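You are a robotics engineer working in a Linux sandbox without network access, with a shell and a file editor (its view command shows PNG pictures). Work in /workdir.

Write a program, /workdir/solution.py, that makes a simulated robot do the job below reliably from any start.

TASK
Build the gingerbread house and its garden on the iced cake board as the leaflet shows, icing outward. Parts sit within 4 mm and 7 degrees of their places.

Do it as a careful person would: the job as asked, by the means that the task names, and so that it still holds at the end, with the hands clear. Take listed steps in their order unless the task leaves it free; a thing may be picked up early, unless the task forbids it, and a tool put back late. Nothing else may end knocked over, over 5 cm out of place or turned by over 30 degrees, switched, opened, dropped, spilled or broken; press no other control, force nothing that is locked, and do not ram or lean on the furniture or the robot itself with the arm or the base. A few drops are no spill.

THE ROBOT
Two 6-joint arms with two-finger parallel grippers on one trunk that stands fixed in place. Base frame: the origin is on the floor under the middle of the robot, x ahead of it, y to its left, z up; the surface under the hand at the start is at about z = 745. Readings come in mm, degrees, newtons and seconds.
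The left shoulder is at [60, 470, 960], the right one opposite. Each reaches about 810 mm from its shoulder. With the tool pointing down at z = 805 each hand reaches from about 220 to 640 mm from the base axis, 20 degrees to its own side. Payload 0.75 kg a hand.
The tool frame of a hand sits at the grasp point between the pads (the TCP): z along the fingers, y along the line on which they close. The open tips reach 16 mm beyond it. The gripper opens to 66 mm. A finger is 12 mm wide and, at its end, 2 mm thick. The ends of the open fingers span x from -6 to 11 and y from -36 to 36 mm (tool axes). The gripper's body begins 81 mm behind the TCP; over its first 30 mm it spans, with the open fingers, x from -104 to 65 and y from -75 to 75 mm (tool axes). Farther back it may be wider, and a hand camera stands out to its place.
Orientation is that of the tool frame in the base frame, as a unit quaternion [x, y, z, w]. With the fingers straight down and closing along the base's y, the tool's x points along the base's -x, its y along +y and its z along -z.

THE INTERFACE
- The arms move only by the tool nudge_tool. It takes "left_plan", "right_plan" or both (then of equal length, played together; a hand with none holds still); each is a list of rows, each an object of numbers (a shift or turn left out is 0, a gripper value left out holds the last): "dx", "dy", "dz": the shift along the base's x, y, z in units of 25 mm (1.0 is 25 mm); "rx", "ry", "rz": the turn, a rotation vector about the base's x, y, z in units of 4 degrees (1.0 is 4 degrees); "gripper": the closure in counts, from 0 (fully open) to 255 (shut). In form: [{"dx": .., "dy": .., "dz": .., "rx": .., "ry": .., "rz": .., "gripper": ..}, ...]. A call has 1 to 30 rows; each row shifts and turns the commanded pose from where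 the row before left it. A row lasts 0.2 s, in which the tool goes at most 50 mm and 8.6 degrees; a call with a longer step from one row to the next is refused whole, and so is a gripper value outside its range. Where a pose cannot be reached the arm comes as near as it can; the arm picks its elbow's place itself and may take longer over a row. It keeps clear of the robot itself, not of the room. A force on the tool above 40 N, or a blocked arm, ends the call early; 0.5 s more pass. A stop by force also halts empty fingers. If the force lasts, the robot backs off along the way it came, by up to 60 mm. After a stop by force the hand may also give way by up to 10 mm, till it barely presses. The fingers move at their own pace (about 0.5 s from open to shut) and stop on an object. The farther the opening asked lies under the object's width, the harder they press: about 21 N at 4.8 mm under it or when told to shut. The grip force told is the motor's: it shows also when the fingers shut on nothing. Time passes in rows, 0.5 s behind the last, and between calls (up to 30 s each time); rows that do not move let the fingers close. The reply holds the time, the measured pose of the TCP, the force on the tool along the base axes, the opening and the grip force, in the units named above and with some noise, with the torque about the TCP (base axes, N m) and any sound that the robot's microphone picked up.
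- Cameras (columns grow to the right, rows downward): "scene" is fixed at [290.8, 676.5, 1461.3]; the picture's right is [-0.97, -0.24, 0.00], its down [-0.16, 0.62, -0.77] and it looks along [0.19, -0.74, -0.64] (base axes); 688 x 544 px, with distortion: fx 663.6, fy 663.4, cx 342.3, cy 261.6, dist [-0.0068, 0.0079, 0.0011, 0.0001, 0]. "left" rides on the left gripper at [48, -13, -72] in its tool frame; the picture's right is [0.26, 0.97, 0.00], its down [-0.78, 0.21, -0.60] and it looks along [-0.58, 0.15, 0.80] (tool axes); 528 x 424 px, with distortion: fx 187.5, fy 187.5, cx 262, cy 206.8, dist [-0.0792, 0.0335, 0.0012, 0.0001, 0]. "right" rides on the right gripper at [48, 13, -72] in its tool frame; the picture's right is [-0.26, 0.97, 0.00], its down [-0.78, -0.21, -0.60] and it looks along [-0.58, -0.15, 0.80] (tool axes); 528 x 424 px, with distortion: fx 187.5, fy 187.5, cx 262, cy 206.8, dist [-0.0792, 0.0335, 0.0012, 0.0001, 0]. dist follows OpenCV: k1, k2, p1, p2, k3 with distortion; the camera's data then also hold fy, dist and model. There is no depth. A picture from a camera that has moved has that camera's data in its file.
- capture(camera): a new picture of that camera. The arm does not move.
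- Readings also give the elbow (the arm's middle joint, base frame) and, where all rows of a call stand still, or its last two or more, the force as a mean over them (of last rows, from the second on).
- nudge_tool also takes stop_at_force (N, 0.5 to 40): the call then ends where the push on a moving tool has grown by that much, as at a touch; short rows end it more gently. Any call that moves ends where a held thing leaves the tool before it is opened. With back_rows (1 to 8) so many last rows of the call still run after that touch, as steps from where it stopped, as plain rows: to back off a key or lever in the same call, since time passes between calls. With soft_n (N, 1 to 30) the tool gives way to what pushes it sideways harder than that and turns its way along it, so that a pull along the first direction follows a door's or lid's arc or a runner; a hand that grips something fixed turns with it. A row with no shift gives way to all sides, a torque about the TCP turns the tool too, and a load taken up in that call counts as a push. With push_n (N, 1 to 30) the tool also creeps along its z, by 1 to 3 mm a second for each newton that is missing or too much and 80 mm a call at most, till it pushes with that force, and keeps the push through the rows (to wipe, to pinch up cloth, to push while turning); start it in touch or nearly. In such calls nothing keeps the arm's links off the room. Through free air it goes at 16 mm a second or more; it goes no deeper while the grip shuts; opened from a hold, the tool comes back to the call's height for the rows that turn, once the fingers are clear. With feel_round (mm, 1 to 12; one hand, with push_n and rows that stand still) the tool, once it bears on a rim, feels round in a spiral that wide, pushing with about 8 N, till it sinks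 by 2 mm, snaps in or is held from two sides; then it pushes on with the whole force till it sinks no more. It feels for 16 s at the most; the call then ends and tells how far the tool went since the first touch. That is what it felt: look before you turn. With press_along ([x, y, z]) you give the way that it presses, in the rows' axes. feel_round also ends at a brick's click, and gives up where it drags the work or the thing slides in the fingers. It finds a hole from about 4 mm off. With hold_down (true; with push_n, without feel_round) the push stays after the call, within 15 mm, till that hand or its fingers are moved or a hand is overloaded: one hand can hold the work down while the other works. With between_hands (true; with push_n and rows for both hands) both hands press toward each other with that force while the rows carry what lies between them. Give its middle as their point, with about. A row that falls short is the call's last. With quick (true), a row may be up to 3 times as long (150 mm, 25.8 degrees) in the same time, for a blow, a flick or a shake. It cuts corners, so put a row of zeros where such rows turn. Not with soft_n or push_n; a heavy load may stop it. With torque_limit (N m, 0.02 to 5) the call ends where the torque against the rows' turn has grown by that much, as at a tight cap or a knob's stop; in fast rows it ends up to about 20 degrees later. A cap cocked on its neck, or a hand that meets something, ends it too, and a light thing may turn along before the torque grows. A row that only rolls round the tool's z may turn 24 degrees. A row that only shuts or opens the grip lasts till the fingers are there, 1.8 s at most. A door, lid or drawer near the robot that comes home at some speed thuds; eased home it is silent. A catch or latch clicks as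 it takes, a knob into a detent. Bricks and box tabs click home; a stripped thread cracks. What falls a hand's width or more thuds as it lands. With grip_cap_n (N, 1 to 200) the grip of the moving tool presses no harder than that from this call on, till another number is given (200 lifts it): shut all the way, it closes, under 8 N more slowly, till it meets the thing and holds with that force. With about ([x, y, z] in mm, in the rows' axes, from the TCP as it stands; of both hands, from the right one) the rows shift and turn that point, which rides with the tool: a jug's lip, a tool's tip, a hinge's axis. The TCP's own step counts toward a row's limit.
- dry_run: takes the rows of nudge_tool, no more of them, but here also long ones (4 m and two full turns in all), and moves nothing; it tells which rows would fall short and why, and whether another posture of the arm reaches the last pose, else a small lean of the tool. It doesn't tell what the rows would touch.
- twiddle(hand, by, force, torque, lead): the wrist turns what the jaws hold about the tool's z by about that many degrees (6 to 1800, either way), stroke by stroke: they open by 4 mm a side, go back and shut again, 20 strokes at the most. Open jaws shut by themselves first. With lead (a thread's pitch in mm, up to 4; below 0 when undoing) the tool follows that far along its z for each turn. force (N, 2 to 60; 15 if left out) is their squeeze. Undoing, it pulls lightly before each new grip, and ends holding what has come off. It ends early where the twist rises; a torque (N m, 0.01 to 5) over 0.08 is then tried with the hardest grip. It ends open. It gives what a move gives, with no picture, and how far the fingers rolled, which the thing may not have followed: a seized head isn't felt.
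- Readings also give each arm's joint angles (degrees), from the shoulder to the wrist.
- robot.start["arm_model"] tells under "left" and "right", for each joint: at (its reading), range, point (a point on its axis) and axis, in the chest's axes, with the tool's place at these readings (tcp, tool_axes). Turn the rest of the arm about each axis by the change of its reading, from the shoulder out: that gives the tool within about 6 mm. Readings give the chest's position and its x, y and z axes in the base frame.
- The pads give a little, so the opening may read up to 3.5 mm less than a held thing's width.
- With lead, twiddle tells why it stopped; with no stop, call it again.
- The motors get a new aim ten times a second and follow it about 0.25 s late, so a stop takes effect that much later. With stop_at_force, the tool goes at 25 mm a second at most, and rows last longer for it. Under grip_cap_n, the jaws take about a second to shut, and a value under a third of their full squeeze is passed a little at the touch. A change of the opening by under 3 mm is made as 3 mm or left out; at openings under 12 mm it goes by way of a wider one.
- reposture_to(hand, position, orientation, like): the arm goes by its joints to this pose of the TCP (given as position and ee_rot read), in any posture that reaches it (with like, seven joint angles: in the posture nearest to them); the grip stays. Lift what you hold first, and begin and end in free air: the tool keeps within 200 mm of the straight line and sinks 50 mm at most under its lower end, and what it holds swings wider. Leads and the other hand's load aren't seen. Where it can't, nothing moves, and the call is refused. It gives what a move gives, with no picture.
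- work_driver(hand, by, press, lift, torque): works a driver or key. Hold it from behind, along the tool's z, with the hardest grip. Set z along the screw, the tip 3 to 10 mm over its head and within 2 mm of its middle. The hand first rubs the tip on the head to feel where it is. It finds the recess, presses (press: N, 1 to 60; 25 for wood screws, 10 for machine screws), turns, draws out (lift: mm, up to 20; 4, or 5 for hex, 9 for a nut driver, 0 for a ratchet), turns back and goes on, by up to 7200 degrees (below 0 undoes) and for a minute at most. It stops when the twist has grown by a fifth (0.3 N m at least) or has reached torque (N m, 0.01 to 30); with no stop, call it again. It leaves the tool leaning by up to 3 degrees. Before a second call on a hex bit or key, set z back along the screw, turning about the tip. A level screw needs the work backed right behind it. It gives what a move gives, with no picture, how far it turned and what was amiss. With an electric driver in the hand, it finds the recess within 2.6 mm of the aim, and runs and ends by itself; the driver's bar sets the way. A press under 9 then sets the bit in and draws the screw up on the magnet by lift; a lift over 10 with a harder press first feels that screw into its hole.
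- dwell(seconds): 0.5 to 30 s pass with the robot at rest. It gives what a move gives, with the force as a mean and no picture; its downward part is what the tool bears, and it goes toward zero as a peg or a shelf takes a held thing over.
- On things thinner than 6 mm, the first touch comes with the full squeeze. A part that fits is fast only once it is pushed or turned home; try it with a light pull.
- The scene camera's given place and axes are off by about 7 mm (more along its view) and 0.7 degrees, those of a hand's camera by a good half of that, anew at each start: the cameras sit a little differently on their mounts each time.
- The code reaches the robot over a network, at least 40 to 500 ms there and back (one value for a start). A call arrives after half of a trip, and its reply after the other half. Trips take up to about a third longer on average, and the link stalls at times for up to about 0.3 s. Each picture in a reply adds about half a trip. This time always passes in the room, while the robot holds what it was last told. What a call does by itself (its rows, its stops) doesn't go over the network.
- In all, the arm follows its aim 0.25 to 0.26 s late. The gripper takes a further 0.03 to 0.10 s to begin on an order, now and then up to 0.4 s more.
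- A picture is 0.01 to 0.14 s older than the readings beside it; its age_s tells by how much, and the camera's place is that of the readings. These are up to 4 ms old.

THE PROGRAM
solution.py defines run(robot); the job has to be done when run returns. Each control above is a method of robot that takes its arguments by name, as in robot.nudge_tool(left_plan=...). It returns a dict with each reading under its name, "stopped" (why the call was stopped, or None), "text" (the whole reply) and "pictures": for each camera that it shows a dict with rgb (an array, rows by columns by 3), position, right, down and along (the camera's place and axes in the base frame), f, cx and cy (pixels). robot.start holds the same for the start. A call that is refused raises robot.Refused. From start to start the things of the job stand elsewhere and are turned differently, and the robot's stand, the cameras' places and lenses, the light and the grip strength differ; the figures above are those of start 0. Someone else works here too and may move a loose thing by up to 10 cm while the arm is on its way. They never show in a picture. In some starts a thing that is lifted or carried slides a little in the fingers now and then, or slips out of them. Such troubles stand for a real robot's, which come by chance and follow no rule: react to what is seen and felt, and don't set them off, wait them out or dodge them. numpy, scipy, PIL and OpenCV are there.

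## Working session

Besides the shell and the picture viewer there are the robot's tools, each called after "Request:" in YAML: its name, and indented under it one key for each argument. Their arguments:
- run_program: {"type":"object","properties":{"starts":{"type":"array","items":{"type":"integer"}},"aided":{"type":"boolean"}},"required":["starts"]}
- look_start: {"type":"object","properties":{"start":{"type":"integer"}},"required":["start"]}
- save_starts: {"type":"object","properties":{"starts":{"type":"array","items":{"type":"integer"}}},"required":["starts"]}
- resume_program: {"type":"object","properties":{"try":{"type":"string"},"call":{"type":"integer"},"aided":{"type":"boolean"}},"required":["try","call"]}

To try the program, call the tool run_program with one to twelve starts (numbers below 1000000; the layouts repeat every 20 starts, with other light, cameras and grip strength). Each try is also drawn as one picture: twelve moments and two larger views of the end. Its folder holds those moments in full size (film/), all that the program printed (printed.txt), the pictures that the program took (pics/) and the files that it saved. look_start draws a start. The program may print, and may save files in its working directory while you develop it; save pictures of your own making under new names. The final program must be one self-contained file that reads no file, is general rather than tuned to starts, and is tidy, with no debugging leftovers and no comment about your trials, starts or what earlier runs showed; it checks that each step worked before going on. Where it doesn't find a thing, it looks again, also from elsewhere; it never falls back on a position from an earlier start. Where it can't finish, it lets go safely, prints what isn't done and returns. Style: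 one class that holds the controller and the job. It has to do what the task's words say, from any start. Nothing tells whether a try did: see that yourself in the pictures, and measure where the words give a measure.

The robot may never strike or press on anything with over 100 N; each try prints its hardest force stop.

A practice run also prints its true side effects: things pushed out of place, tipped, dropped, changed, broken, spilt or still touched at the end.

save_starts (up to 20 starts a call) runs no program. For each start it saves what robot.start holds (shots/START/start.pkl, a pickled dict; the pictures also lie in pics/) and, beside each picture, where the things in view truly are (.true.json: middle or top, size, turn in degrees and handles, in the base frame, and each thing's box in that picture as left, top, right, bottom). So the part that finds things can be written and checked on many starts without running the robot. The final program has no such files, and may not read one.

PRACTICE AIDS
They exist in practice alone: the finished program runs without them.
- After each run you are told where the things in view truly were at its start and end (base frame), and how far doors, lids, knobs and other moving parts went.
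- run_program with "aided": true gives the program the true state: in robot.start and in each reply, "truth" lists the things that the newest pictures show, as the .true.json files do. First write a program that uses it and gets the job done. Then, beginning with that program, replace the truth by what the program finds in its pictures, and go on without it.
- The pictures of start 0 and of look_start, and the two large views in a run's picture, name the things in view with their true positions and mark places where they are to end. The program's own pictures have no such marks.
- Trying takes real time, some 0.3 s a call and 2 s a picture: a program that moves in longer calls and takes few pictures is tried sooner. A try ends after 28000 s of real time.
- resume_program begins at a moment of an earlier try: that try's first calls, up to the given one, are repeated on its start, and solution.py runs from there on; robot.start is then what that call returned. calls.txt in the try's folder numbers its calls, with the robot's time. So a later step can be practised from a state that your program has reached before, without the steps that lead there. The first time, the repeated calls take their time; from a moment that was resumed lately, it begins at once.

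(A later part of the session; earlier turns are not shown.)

```bash
cd /workdir && ls && wc -l src/*.py *.py | tail -50
```

```text
F.pkl
_all.py
boot.py
build.py
dev.py
ex_head.py
exp.py
fake.py
hooks.py
kin.py
lib.py
mont.py
o1.txt
o2.txt
old
pics
poses.pkl
runs
shapefit.py
shots
solution.py
src
start0
t1.py
t10.py
t11.py
t12.py
t13.py
t14.py
t15.py
t16.py
t17.py
t18.py
t19.py
t2.py
t20.py
t21.py
t3.py
t4.py
t5.py
t6.py
t7.py
t8.py
t9.py
v
vw.py
   135 src/a_geom.py
   246 src/b_shapes.py
   141 src/bb_parts.py
    53 src/bc_robot.py
    57 src/c_vision.py
   137 src/cc_belief.py
   179 src/d_fit.py
   268 src/f_plan.py
    96 src/fb_route.py
   269 src/g_robot.py
   361 src/h_job.py
  1662 _all.py
    15 boot.py
     4 build.py
    58 dev.py
    32 ex_head.py
    37 exp.py
    39 fake.py
    64 hooks.py
    23 kin.py
    21 lib.py
    11 mont.py
    41 shapefit.py
  1761 solution.py
    17 t1.py
    24 t10.py
    27 t11.py
    44 t12.py
    14 t13.py
     8 t14.py
    21 t15.py
    18 t16.py
    12 t17.py
    11 t18.py
    14 t19.py
    17 t2.py
    17 t20.py
    10 t21.py
    21 t3.py
    10 t4.py
    23 t5.py
    37 t6.py
    12 t7.py
    16 t8.py
    24 t9.py
    37 vw.py
  6144 total
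```

```bash
cd /workdir && cat src/a_geom.py src/b_shapes.py src/bb_parts.py
```

```text
"""Builds the gingerbread house and its garden on the iced cake board."""
import itertools
from types import SimpleNamespace as Record

import cv2
import numpy as np
from scipy.linalg import block_diag
from scipy.sparse.csgraph import dijkstra
from scipy.spatial import ConvexHull
from scipy.spatial.transform import Rotation

# Lengths are in mm and angles in radians. A pose is a 4 x 4 matrix.
DEG = np.pi / 180
X, Y, Z = np.eye(3)
TABLE = 745.0
HANDS = ("left", "right")


# ---------------------------------------------------------------- poses

def unit(v):
    return v / np.maximum(np.linalg.norm(v, axis=-1, keepdims=True), 1e-12)


def wrap(angle):
    return (angle + np.pi) % (2 * np.pi) - np.pi


def rot(vector):
    return cv2.Rodrigues(np.asarray(vector, float))[0]


def rotvec(R):
    return Rotation.from_matrix(R).as_rotvec()


def pose(p=(0, 0, 0), R=None):
    T = np.eye(4)
    T[:3, 3] = p
    if R is not None:
        T[:3, :3] = R
    return T


def flat(x, y, yaw, z=TABLE):
    return pose((x, y, z), rot(Z * yaw))


def yaw_of(T):
    return np.arctan2(T[1, 0], T[0, 0])


def inv(T):
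    return pose(-T[:3, :3].T @ T[:3, 3], T[:3, :3].T)


def apply(T, points):
    return np.asarray(points, float) @ T[:3, :3].T + T[:3, 3]


def shifted(T, by):
    T = T.copy()
    T[..., :3, 3] += by
    return T


def poses(p, y, z):
    """Poses from rows of origins and of y and z axes."""
    T = np.tile(np.eye(4), (len(z), 1, 1))
    T[:, :3, 0], T[:, :3, 1], T[:, :3, 2], T[:, :3, 3] = np.cross(y, z), y, z, p
    return T


def nudged(T, step):
    """The pose shifted and turned by a six-vector given in its own axes."""
    return T @ pose(step[:3], rot(step[3:]))


def offset(A, B):
    """The six-vector that nudges A to B."""
    D = inv(A) @ B
    return np.r_[D[:3, 3], rotvec(D[:3, :3])]


def apart(A, B):
    step = offset(A, B)
    return np.linalg.norm(step[:3]), np.linalg.norm(step[3:])


def between(A, B, share):
    return nudged(A, offset(A, B) * share)


# ---------------------------------------------------------------- arm kinematics

UPPER, ELBOW_BEND, FORE, HAND = np.hypot(300, 60), np.arctan2(60, 300), 300.0, 200.0
SHOULDER = {"left": np.array([60, 470, 960.0]), "right": np.array([60, -470, 960.0])}
JOINT_SIGN = {"left": np.array([-1, 1, 1, -1, 1, -1.0]), "right": np.ones(6)}


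def chain(hand, q):
    """Tool pose, and a point and the axis of each joint."""
    R1 = rot(Z * q[0])
    R3 = R1 @ rot(Y * (q[1] + q[2]))
    R4 = R3 @ rot(Z * q[3])
    R = R4 @ rot(Y * q[4]) @ rot(Z * q[5])
    shoulder = SHOULDER[hand]
    elbow = shoulder + R1 @ rot(Y * (q[1] + ELBOW_BEND)) @ Z * UPPER
    wrist = elbow + R3[:, 2] * FORE
    points = np.array([shoulder, shoulder, elbow, wrist, wrist, wrist])
    axes = np.array([Z, R1[:, 1], R1[:, 1], R3[:, 2], R4[:, 1], R[:, 2]])
    return pose(wrist + R[:, 2] * HAND, R), points, axes


def forward(hand, q):
    return chain(hand, q)[0]


def inverse(hand, T):
    """Joint angles for tool poses; beyond reach the arm comes out straight."""
    w = T[..., :3, 3] - T[..., :3, 2] * HAND - SHOULDER[hand]
    bend = np.arccos(np.clip((np.sum(w * w, -1) - UPPER ** 2 - FORE ** 2) / (2 * UPPER * FORE), -1, 1))
    heading = np.arctan2(w[..., 1], w[..., 0])
    lean = np.arctan2(np.hypot(w[..., 0], w[..., 1]), w[..., 2]) - np.arctan2(FORE * np.sin(bend), UPPER + FORE * np.cos(bend))
    c, s, cp, sp = np.cos(heading), np.sin(heading), np.cos(lean + bend), np.sin(lean + bend)
    M = np.moveaxis(np.array([[c * cp, s * cp, -sp], [-s, c, 0 * c], [c * sp, s * sp, cp]]), (0, 1), (-2, -1)) @ T[..., :3, :3]
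    return np.stack([heading, lean - ELBOW_BEND, bend + ELBOW_BEND, np.arctan2(M[..., 1, 2], M[..., 0, 2]),
                     np.arccos(np.clip(M[..., 2, 2], -1, 1)), np.arctan2(M[..., 2, 1], -M[..., 2, 0])], -1)


def leeway(q):
    """How far joint angles lie within the ranges that keep the arm bent and its wrist off the singular pose."""
    return np.minimum(q - DEG * np.array([-150, -100, 24, -165, 11, -171]), DEG * np.array([150, 67, 160, 165, 122, 171]) - q)


# ---------------------------------------------------------------- shapes
# A shape is made of slabs (extruded outlines), rods (capsules), hulls (convex solids) and lines (drawn edges).

def loop_edges(loops):
    return np.concatenate(loops), np.concatenate([np.roll(loop, -1, 0) for loop in loops])


def wound(loop, sense):
    loop = np.array(loop, float)
    a, b = loop_edges([loop])
    return loop if sense * np.sum(a[:, 0] * b[:, 1] - a[:, 1] * b[:, 0]) > 0 else loop[::-1]


def lifted(points, z):
    return np.c_[points, np.full(len(points), z)]


def dotted(a, b, spacing):
    """Points along segments: the segment of each, and how far along it lies."""
    counts = np.maximum(np.ceil(np.linalg.norm(b - a, axis=1) / spacing), 1).astype(int)
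    which = np.repeat(np.arange(len(a)), counts)
    share = (np.arange(len(which)) - np.repeat(np.cumsum(counts) - counts, counts) + 0.5) / counts[which]
    return a[which] + (b - a)[which] * share[:, None], which, share


def slab(outline, low, high, colour, holes=(), T=np.eye(4), side=None):
    """An outline in the xy plane of T, extruded from low to high; side is the colour of its rim."""
    loops = [wound(outline, 1)] + [wound(hole, -1) for hole in holes]
    a, b = loop_edges(loops)
    starts = np.cumsum([0] + [len(loop) for loop in loops])
    before = np.concatenate([s + np.roll(np.arange(len(loop)), 1) for s, loop in zip(starts, loops)])
    rim = np.r_[a, dotted(a, b, 5)[0]]
    return Record(a=a, b=b, before=before, normal=lifted(unit(b - a)[:, ::-1] * [1, -1], 0), low=low, high=high,
                  box=(np.r_[a.min(0), low], np.r_[a.max(0), high]), T=T, Ti=inv(T), colour=colour, side=side or colour,
                  balls=lifted(apply(T, np.r_[lifted(rim, low), lifted(rim, high)]), 0))


def rod(a, b, radius, colour, ends=True):
    a, b = np.array([a, b], float)
    return Record(a=a, b=b, radius=radius, colour=colour, ends=ends,
                  balls=lifted(np.linspace(a, b, 2 + int(np.linalg.norm(b - a) / max(radius, 4))), radius))


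def hull(corners, spacing=6, colour=None):
    corners = np.array(corners, float)
    body = ConvexHull(corners)
    faces = body.equations
    first, k = np.nonzero(np.arange(len(faces))[:, None] < body.neighbors)
    sides = np.stack([faces[first], faces[body.neighbors[first, k]]])
    a, b = corners[body.simplices[first, k - 1]], corners[body.simplices[first, k - 2]]
    crease = np.sum(sides[0, :, :3] * sides[1, :, :3], 1) < 0.97
    return Record(faces=np.unique(faces.round(4), axis=0), a=a, b=b, sides=sides, colour=colour, box=(corners.min(0), corners.max(0)),
                  balls=lifted(np.r_[corners[body.vertices], dotted(a[crease], b[crease], spacing)[0]], 0))


def lathe(profile, colour, n=14):
    """A convex solid turned about z from pairs of radius and height."""
    return hull(np.concatenate([lifted(circle(0, 0, radius * 1.015, n), z) for radius, z in profile]), 12, colour)


def block(x0, x1, y0, y1, z0, z1, spacing=8):
    return hull(list(itertools.product((x0, x1), (y0, y1), (z0, z1))), spacing)


def line(points, out, colour):
    """An open edge with the colour on one side; out points to the other."""
    points = np.array(points, float)
    return Record(rows=np.stack([points[:-1], points[1:], np.broadcast_to(out, points[1:].shape)], 1), facing=None, colour=colour)


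def mark(outline, level, colour, T=np.eye(4)):
    """A patch of colour on the face of a slab at that level."""
    a, b = loop_edges([wound(outline, 1)])
    out = lifted(unit(b - a)[:, ::-1] * [1, -1], 0) @ T[:3, :3].T
    return Record(rows=np.stack([apply(T, lifted(a, level)), apply(T, lifted(b, level)), out], 1),
                  facing=T[:3, 2] * (1 if level >= 0 else -1), colour=colour)


def shape(slabs=(), rods=(), hulls=(), lines=()):
    balls = np.concatenate([piece.balls for piece in (*slabs, *rods, *hulls)] or [np.zeros((1, 4))])
    box = np.array([(balls[:, :3] - balls[:, 3:]).min(0), (balls[:, :3] + balls[:, 3:]).max(0)])
    return Record(slabs=slabs, rods=rods, hulls=hulls, lines=lines, balls=balls, box=box, middle=box.mean(0),
                  radius=np.max(np.linalg.norm(balls[:, :3] - box.mean(0), axis=1) + balls[:, 3]),
                  rod_a=np.array([r.a for r in rods]), rod_b=np.array([r.b for r in rods]),
                  rod_radius=np.array([r.radius for r in rods]))


def rectangle(x0, x1, y0, y1):
    return [(x0, y0), (x1, y0), (x1, y1), (x0, y1)]


def circle(x, y, radius, n=12):
    angles = np.arange(n) * 2 * np.pi / n
    return np.c_[x + radius * np.cos(angles), y + radius * np.sin(angles)]


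def mirrored(half):
    """A symmetric outline from its right half."""
    return list(half) + [(-x, y) for x, y in reversed(half) if x != 0]


def in_outline(s, p):
    x, y = p[:, :1], p[:, 1:2]
    dy = s.b[:, 1] - s.a[:, 1]
    crossing = s.a[:, 0] + (y - s.a[:, 1]) * (s.b[:, 0] - s.a[:, 0]) / np.where(dy == 0, 1e-9, dy)
    return np.sum(((s.a[:, 1] > y) != (s.b[:, 1] > y)) & (x < crossing), 1) % 2 == 1


def box_span(box, origin, d):
    d = np.where(np.abs(d) < 1e-9, 1e-9, d)
    t0, t1 = (box[0] - origin) / d, (box[1] - origin) / d
    return np.maximum(np.minimum(t0, t1).max(1), 0), np.maximum(t0, t1).min(1)


def box_distance(box, points):
    return np.linalg.norm(np.maximum(np.maximum(box[0] - points, points - box[1]), 0), axis=-1)


def cast_slab(s, origin, d):
    origin, d = apply(s.Ti, origin), d @ s.T[:3, :3]
    depth = np.full(len(d), np.inf)
    near, far = box_span(s.box, origin, d)
    hit = np.flatnonzero(near < far)
    if len(hit):
        d, near, far = d[hit], near[hit], far[hit]
        edge, gap = s.b - s.a, s.a - origin[:2]
        det = d[:, :1] * edge[:, 1] - d[:, 1:2] * edge[:, 0]
        det = np.where(np.abs(det) < 1e-12, 1e-12, det)
        t = (gap[:, 0] * edge[:, 1] - gap[:, 1] * edge[:, 0]) / det
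        share = (gap[:, 0] * d[:, 1:2] - gap[:, 1] * d[:, :1]) / det
        t = np.where((share >= 0) & (share <= 1) & (t >= near[:, None] - 1e-6) & (t <= far[:, None]), t, np.inf).min(1)
        depth[hit] = np.where(in_outline(s, origin + d * (near + 1e-6)[:, None]), near, t)
    return depth


def cast_hull(h, origin, d):
    rate = d @ h.faces[:, :3].T
    t = -(h.faces[:, :3] @ origin + h.faces[:, 3]) / np.where(rate == 0, 1e-12, rate)
    near, far = np.where(rate < 0, t, -np.inf).max(1), np.where(rate < 0, np.inf, t).min(1)
    return np.where((near < far) & (near > 0), near, np.inf)


def cast(form, origin, d):
    """How far unit rays from origin go before they meet the shape, all in its own axes."""
    depth = np.full(len(d), np.inf)
    near, far = box_span(form.box, origin, d)
    hit = np.flatnonzero(near < far)
    if not len(hit):
        return depth
    d = d[hit]
    found = [cast_slab(s, origin, d) for s in form.slabs] + [cast_hull(h, origin, d) for h in form.hulls]
    if form.rods:
        a, e = form.rod_a - origin, form.rod_b - form.rod_a
        da, de = d @ a.T, d @ e.T
        aa, ae, ee = np.sum(a * a, 1), np.sum(a * e, 1), np.sum(e * e, 1)
        share = np.clip((da * de - ae) / np.maximum(ee - de * de, 1e-9), 0, 1)
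        t = da + share * de
        room = form.rod_radius ** 2 - (aa + 2 * share * ae + share ** 2 * ee - t * t)
        found.append(np.where((room > 0) & (t > 0), t - np.sqrt(np.abs(room)), np.inf).min(1))
    depth[hit] = np.min(found, 0) if found else np.inf
    return depth


def segment_distance(p, a, b):
    """Distances of points (rows) to segments (columns)."""
    e = b - a
    ee = np.maximum(np.sum(e * e, 1), 1e-9)
    along = p @ e.T - np.sum(a * e, 1)
    share = np.clip(along / ee, 0, 1)
    square = np.sum(p * p, 1)[:, None] - 2 * p @ a.T + np.sum(a * a, 1) - 2 * share * along + share ** 2 * ee
    return np.sqrt(np.maximum(square, 0))


def distance(form, points):
    """Distances of points to the shape, negative inside."""
    found = []
    for s in form.slabs:
        p = apply(s.Ti, points)
        across = segment_distance(p[:, :2], s.a, s.b).min(1) * np.where(in_outline(s, p), -1, 1)
        along = np.maximum(s.low - p[:, 2], p[:, 2] - s.high)
        found.append(np.hypot(np.maximum(across, 0), np.maximum(along, 0)) + np.minimum(np.maximum(across, along), 0))
    for h in form.hulls:
        depth = (points @ h.faces[:, :3].T + h.faces[:, 3]).max(1)
        found.append(np.where(depth > 0, np.maximum(depth, box_distance(h.box, points)), depth))
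    if form.rods:
        found.append((segment_distance(points, form.rod_a, form.rod_b) - form.rod_radius).min(1))
    return np.min(found, 0)


def room_between(form, other, T, enough):
    """The gap between two shapes, the other at pose T in the first one's axes, as far as it is less than enough."""
    least = enough
    for a, b, to_a in ((form, other, T), (other, form, inv(T))):
        points = apply(to_a, b.balls[:, :3])
        near = box_distance(a.box, points) - b.balls[:, 3] < max(least, 0.1)
        if near.any():
            least = min(least, np.min(distance(a, points[near]) - b.balls[near, 3]))
    return least


def outline(form, eye):
    """The shape's outlines as seen from eye: rows of segment start, end and outward direction, and their colours."""
    rows, colours = [np.zeros((0, 3, 3))], [np.zeros(0, str)]

    def add(more, colour):
        rows.append(more)
        colours.append(np.broadcast_to(colour, len(more)))

    def add_rim(s, a, b, out, colour):
        add(np.stack([apply(s.T, a), apply(s.T, b), out @ s.T[:3, :3].T], 1), colour)

    for s in form.slabs:
        e = apply(s.Ti, eye)
        front = np.sum((e[:2] - s.a) * s.normal[:, :2], 1) > 0
        for level, up in ((s.low, -1), (s.high, 1)):
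            face = (e[2] - level) * up > 0
            rim = front != face
            add_rim(s, lifted(s.a[rim], level), lifted(s.b[rim], level), s.normal[rim] + up * Z, s.colour if face else s.side)
            if face and s.side != s.colour:
                add_rim(s, lifted(s.a[front], level), lifted(s.b[front], level), s.normal[front] - up * Z, s.colour)
        turn = (front != front[s.before]) & (np.cross(s.normal[s.before], s.normal)[:, 2] > 0)
        add_rim(s, lifted(s.a[turn], s.low), lifted(s.a[turn], s.high), (s.normal + s.normal[s.before])[turn], s.side)
    for h in form.hulls:
        front = h.sides @ np.r_[eye, 1] > 0
        rim = (front[0] != front[1]) & bool(h.colour)
        add(np.stack([h.a[rim], h.b[rim], h.sides[:, rim, :3].sum(0)], 1), h.colour or "")
    for drawn in form.lines:
        if drawn.facing is None or unit(eye - drawn.rows[0, 0]) @ drawn.facing > 0.2:
            add(drawn.rows, drawn.colour)
    for r in form.rods:
        axis = unit(r.b - r.a + 1e-6)
        angles = np.linspace(0, np.pi, (13 if r.radius > 8 else 7) if r.ends else 2)[:, None]
        ring = []
        for centre, sense in ((r.b, 1), (r.a, -1)):
            sight = eye - centre
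            lean = min(r.radius / np.linalg.norm(sight), 0.9)
            sight = unit(sight)
            side = unit(np.cross(axis, sight))
            spokes = sense * (np.cos(angles) * side + np.sin(angles) * np.cross(sight, side))
            ring.append(np.stack([centre + r.radius * (spokes * np.sqrt(1 - lean ** 2) + sight * lean), spokes], 1))
        ring = np.concatenate(ring)
        pairs = np.stack([ring[:, 0], np.roll(ring[:, 0], -1, 0), ring[:, 1] + np.roll(ring[:, 1], -1, 0)], 1)
        add(pairs if r.ends else pairs[1::2], r.colour)
    return np.concatenate(rows), np.concatenate(colours)


# ---------------------------------------------------------------- the kit
# A colour is a mean and a deviation of redness, blueness and brightness, and how the first two go with the others.

COLOURS = {
    "icing": ((0.2, -0.2, 5.25), (0.07, 0.05, 0.17), (-0.2, 0)),
    "rim": ((1.1, -0.1, 3.6), (0.3, 0.13, 0.3), (0, 0)),
    "pink": ((0.95, -0.12, 4.6), (0.2, 0.1, 0.3), (-0.5, 0)),
    "green": ((-0.15, -0.67, 4.4), (0.13, 0.2, 0.42), (0, 0)),
    "yellow": ((0.35, -1.1, 4.75), (0.11, 0.33, 0.33), (0, 0)),
    "hole": ((0.5, -0.25, 3.5), (0.35, 0.2, 0.5), (0, 0)),
    "finger": ((0.28, -0.17, 3.6), (0.15, 0.1, 0.36), (0, 0)),
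    "ginger": ((0.75, -0.7, 4.2), (0.1, 0.15, 0.35), (0, 0)),
    "door": ((1.45, -0.45, 3.9), (0.22, 0.15, 0.3), (0, 0)),
    "wood": ((0.4, -0.46, 4.8), (0.07, 0.08, 0.36), (-0.17, -0.4)),
    "white": ((0.25, -0.22, 5.1), (0.07, 0.07, 0.22), (-0.2, 0)),
    "red": ((1.5, -0.05, 4.2), (0.27, 0.1, 0.35), (0, 0)),
    "table": ((0.08, -0.07, 5.0), (0.06, 0.05, 0.3), (0, 0)),
}

# The board's frame is the middle of its top, with the rings toward -y. A cookie stands on its origin with x along its
# foot and its icing toward -y. A sweet's axis is its z.
BOARD_TOP = 758.0
UPRIGHT = pose(R=rot(X * 90 * DEG))


def board_shape():
    rods = []
    for s, t in itertools.product((-1, 1), (-1, 1)):
        rods.append(rod((s * 46 + t * 6.95, 3.3, 3), (s * 46 + t * 6.95, 60.7, 3), 3.6, "pink"))
        rods.append(rod((s * 46 - 4.9, 32 + t * 64.9, 2.8), (s * 46 + 4.9, 32 + t * 64.9, 2.8), 3.5, "pink"))
        rods.append(rod((s * 115 + t * 33.5, -25, 2.2), (s * 115 + t * 33.5, -15, 2.2), 3.4, "green"))
        rods += [rod((s * 115 + t * 14.2, y, 2.2), (s * 115 + t * 24.9, y, 2.2), 3.4, "green") for y in (-26.9, -13.1)]
    for x, colour in ((-70, "pink"), (0, "yellow"), (70, "green")):
        rods += [rod(a, b, 2.65, colour, False) for a, b in zip(*loop_edges([lifted(circle(x, -84, 15.4, 14), 2.6)]))]
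    return shape([slab(rectangle(-155, 155, -108, 108), TABLE - BOARD_TOP, 0, "icing", side="rim")], rods,
                 lines=[mark(circle(x, -48, 2.4), 0, "hole") for x in (-40, 40)])


def cookie(half, colour, holes=(), patches=()):
    return shape([slab(mirrored(half), -3.5, 3.5, colour, holes, UPRIGHT)],
                 lines=[mark(patch, 4, patch_colour, UPRIGHT) for patch, patch_colour in patches])


def slot(x, mouth, end, chamfer=2.0):
    lip = mouth + np.sign(end - mouth) * chamfer
    return [(x - 4.2 - chamfer, mouth), (x - 4.2, lip), (x - 4.2, end), (x + 4.2, end), (x + 4.2, lip), (x + 4.2 + chamfer, mouth)]


def gable(patch, colour):
    peg = [(56.7, 0), (56.7, 8.5), (53.6, 13), (47.2, 13), (44.1, 8.5), (44.1, 0)]
    peg = [((down + out) / 2 ** 0.5, 128 + (out - down) / 2 ** 0.5) for down, out in peg]
    return cookie(slot(46, 0, 30.5) + [(64, 0), (64, 64)] + peg + [(0, 128)], "ginger", patches=[(patch, colour)])


def holder(width, length, height, slots):
    top = [corner for y in reversed(slots) for corner in slot(y, height, 8, 0)[4:0:-1]]
    profile = [(length / 2, 0), (length / 2, height)] + top + [(-length / 2, height), (-length / 2, 0)]
    return shape([slab(profile, -width / 2, width / 2, "wood", T=pose(R=np.array([Y, Z, X]).T))])


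def gumdrop(colour):
    return shape(hulls=[lathe([(11.4, 0), (11.6, 8), (9.7, 18), (7.2, 21.2), (3, 23)], colour)])


TIERS = [(30, 0), (30, 5.5), (17.3, 27.8), (23.4, 27.8), (12.1, 46.5), (16.3, 46.5)]
PANEL_SLOTS, TREE_SLOTS = (np.arange(6) - 2.5) * 52, (np.arange(4) - 1.5) * 50
BOARD = board_shape()
BEADS = shape(rods=BOARD.rods)
WALL = cookie([(61, 0), (61, 58)] + slot(44.5, 58, 29)[::-1], "ginger",
              patches=[(rectangle(s * 8.8, s * 28.6, 18.7, 43), "yellow") for s in (-1, 1)])
DOOR_GABLE = gable(list(circle(0, 34.7, 14, 16)[:9]) + [(-14, 2), (14, 2)], "door")
WINDOW_GABLE = gable(circle(0, 43.7, 15, 16), "green")
ROOF = cookie([(64, 0), (64, 100)], "ginger", [rectangle(s * 39.6, s * 49.2, 42.1, 58.1) for s in (-1, 1)])
GREEN_TREE = cookie(TIERS + [(6.7, 70)] + slot(0, 70, 35, 1.6)[:2:-1], "green")
WHITE_TREE = cookie(slot(0, 0, 36)[3:] + TIERS + [(8.7, 63.6), (10, 63.6), (0, 86)], "white")
STICK = shape(hulls=[lathe([(6, -60), (6, 60)], "stripes")])
LOLLIPOP = shape(rods=[rod((0, 0, 0.9), (0, 0, -0.9), 11, "red"), rod((0, 0, -10), (0, 0, -49.5), 2.2, "white")])
PANEL_RACK, TREE_RACK = holder(110, 296, 26, PANEL_SLOTS), holder(70, 186, 17, TREE_SLOTS)
CANDY_BOARD = shape([slab(rectangle(-45, 45, -125, 125), 0, 14.3, "wood")])
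LEAFLET = shape([slab(rectangle(-212, 212, 0, 300), -2, 2, "white", T=pose(R=rot(X * 60 * DEG)))])


def on_board(x, y, yaw=0, z=0):
    return flat(x, y, yaw * DEG, z)


def roof_place(side):
    return on_board(0, 32, side * 90, 128) @ pose(R=rot(X * -45 * DEG)) @ pose((0, -3.5, -101))


def kind(form, colour, width, centre, keys, way=Z, clear=0.0, engage=0.0, drop=0.0, grip=200):
    """A kind of part; its keys are the points that have to fit. It comes to its place against way: it is free above clear,
    is guided below engage, and is let go at drop above its seat. It is gripped across width, with a force of grip at most."""
    return Record(form=form, colour=colour, width=width, centre=np.array(centre, float), keys=np.array(keys, float), way=way,
                  clear=clear, engage=engage, drop=drop, grip=grip)


def pair(x, z):
    return [(-x, 0, z), (x, 0, z)]


KINDS = {
    "wall": kind(WALL, "ginger", 7, (0, 0, 28), pair(61, 0), clear=7, engage=7),
    "door gable": kind(DOOR_GABLE, "ginger", 7, (0, 0, 52), pair(46, 0), clear=58, engage=30),
    "window gable": kind(WINDOW_GABLE, "ginger", 7, (0, 0, 52), pair(46, 0), clear=58, engage=30),
    "roof": kind(ROOF, "ginger", 7, (0, 0, 50), pair(44, 50), -Y, clear=13, engage=13, drop=1),
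    "stick": kind(STICK, "stripes", 12, (0, 0, 0), [Z * 60, Z * -60], Y, clear=4, engage=4, drop=3),
    "green tree": kind(GREEN_TREE, "green", 7, (0, 0, 24), pair(30, 0), clear=6, engage=6),
    "white tree": kind(WHITE_TREE, "white", 7, (0, 0, 30), pair(8, 0), clear=70, engage=35),
    "lollipop": kind(LOLLIPOP, "red", 22, (0, 0, 0), [Z * -51], clear=12, engage=12),
    **{f"{colour} gumdrop": kind(gumdrop(colour), colour, 22, (0, 0, 12.5), [Z * 0], clear=6, engage=6, drop=2, grip=5)
       for colour in ("red", "yellow", "green")},
}

HANDLE = kind(BEADS, "pink", 21, (0, 0, 0), pair(46, 0))

# The leaflet's steps: the kind of part and its places on the board.
STEPS = [
    ("wall", [on_board(s * 46, 32, s * 90) for s in (-1, 1)]),
    ("door gable", [on_board(0, 32 - 44.5)]),
    ("window gable", [on_board(0, 32 + 44.5, 180)]),
    ("roof", [roof_place(s) for s in (-1, 1)]),
    ("stick", [on_board(0, 32, 0, 134) @ UPRIGHT]),
    ("green tree", [on_board(s * 115, -20) for s in (-1, 1)]),
    ("white tree", [on_board(s * 115, -20, 90) for s in (-1, 1)]),
    ("lollipop", [on_board(s * 40, -48, 0, 40) for s in (-1, 1)]),
    ("red gumdrop", [on_board(-70, -84)]),
    ("yellow gumdrop", [on_board(0, -84)]),
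    ("green gumdrop", [on_board(70, -84)]),
]

# What the holders bring: the kind of part and its pose on the holder.
HOLDERS = {
    "panel rack": (PANEL_RACK, [(name, pose((0, y, 8))) for name, y in
                                zip(("wall", "wall", "door gable", "window gable", "roof", "roof"), PANEL_SLOTS)]),
    "tree rack": (TREE_RACK, [(name, pose((0, y, 8))) for name, y in
                              zip(("green tree", "green tree", "white tree", "white tree"), TREE_SLOTS)]),
    "candy board": (CANDY_BOARD, [("stick", pose((-25, 51.5, 23)) @ UPRIGHT)]),
}
```

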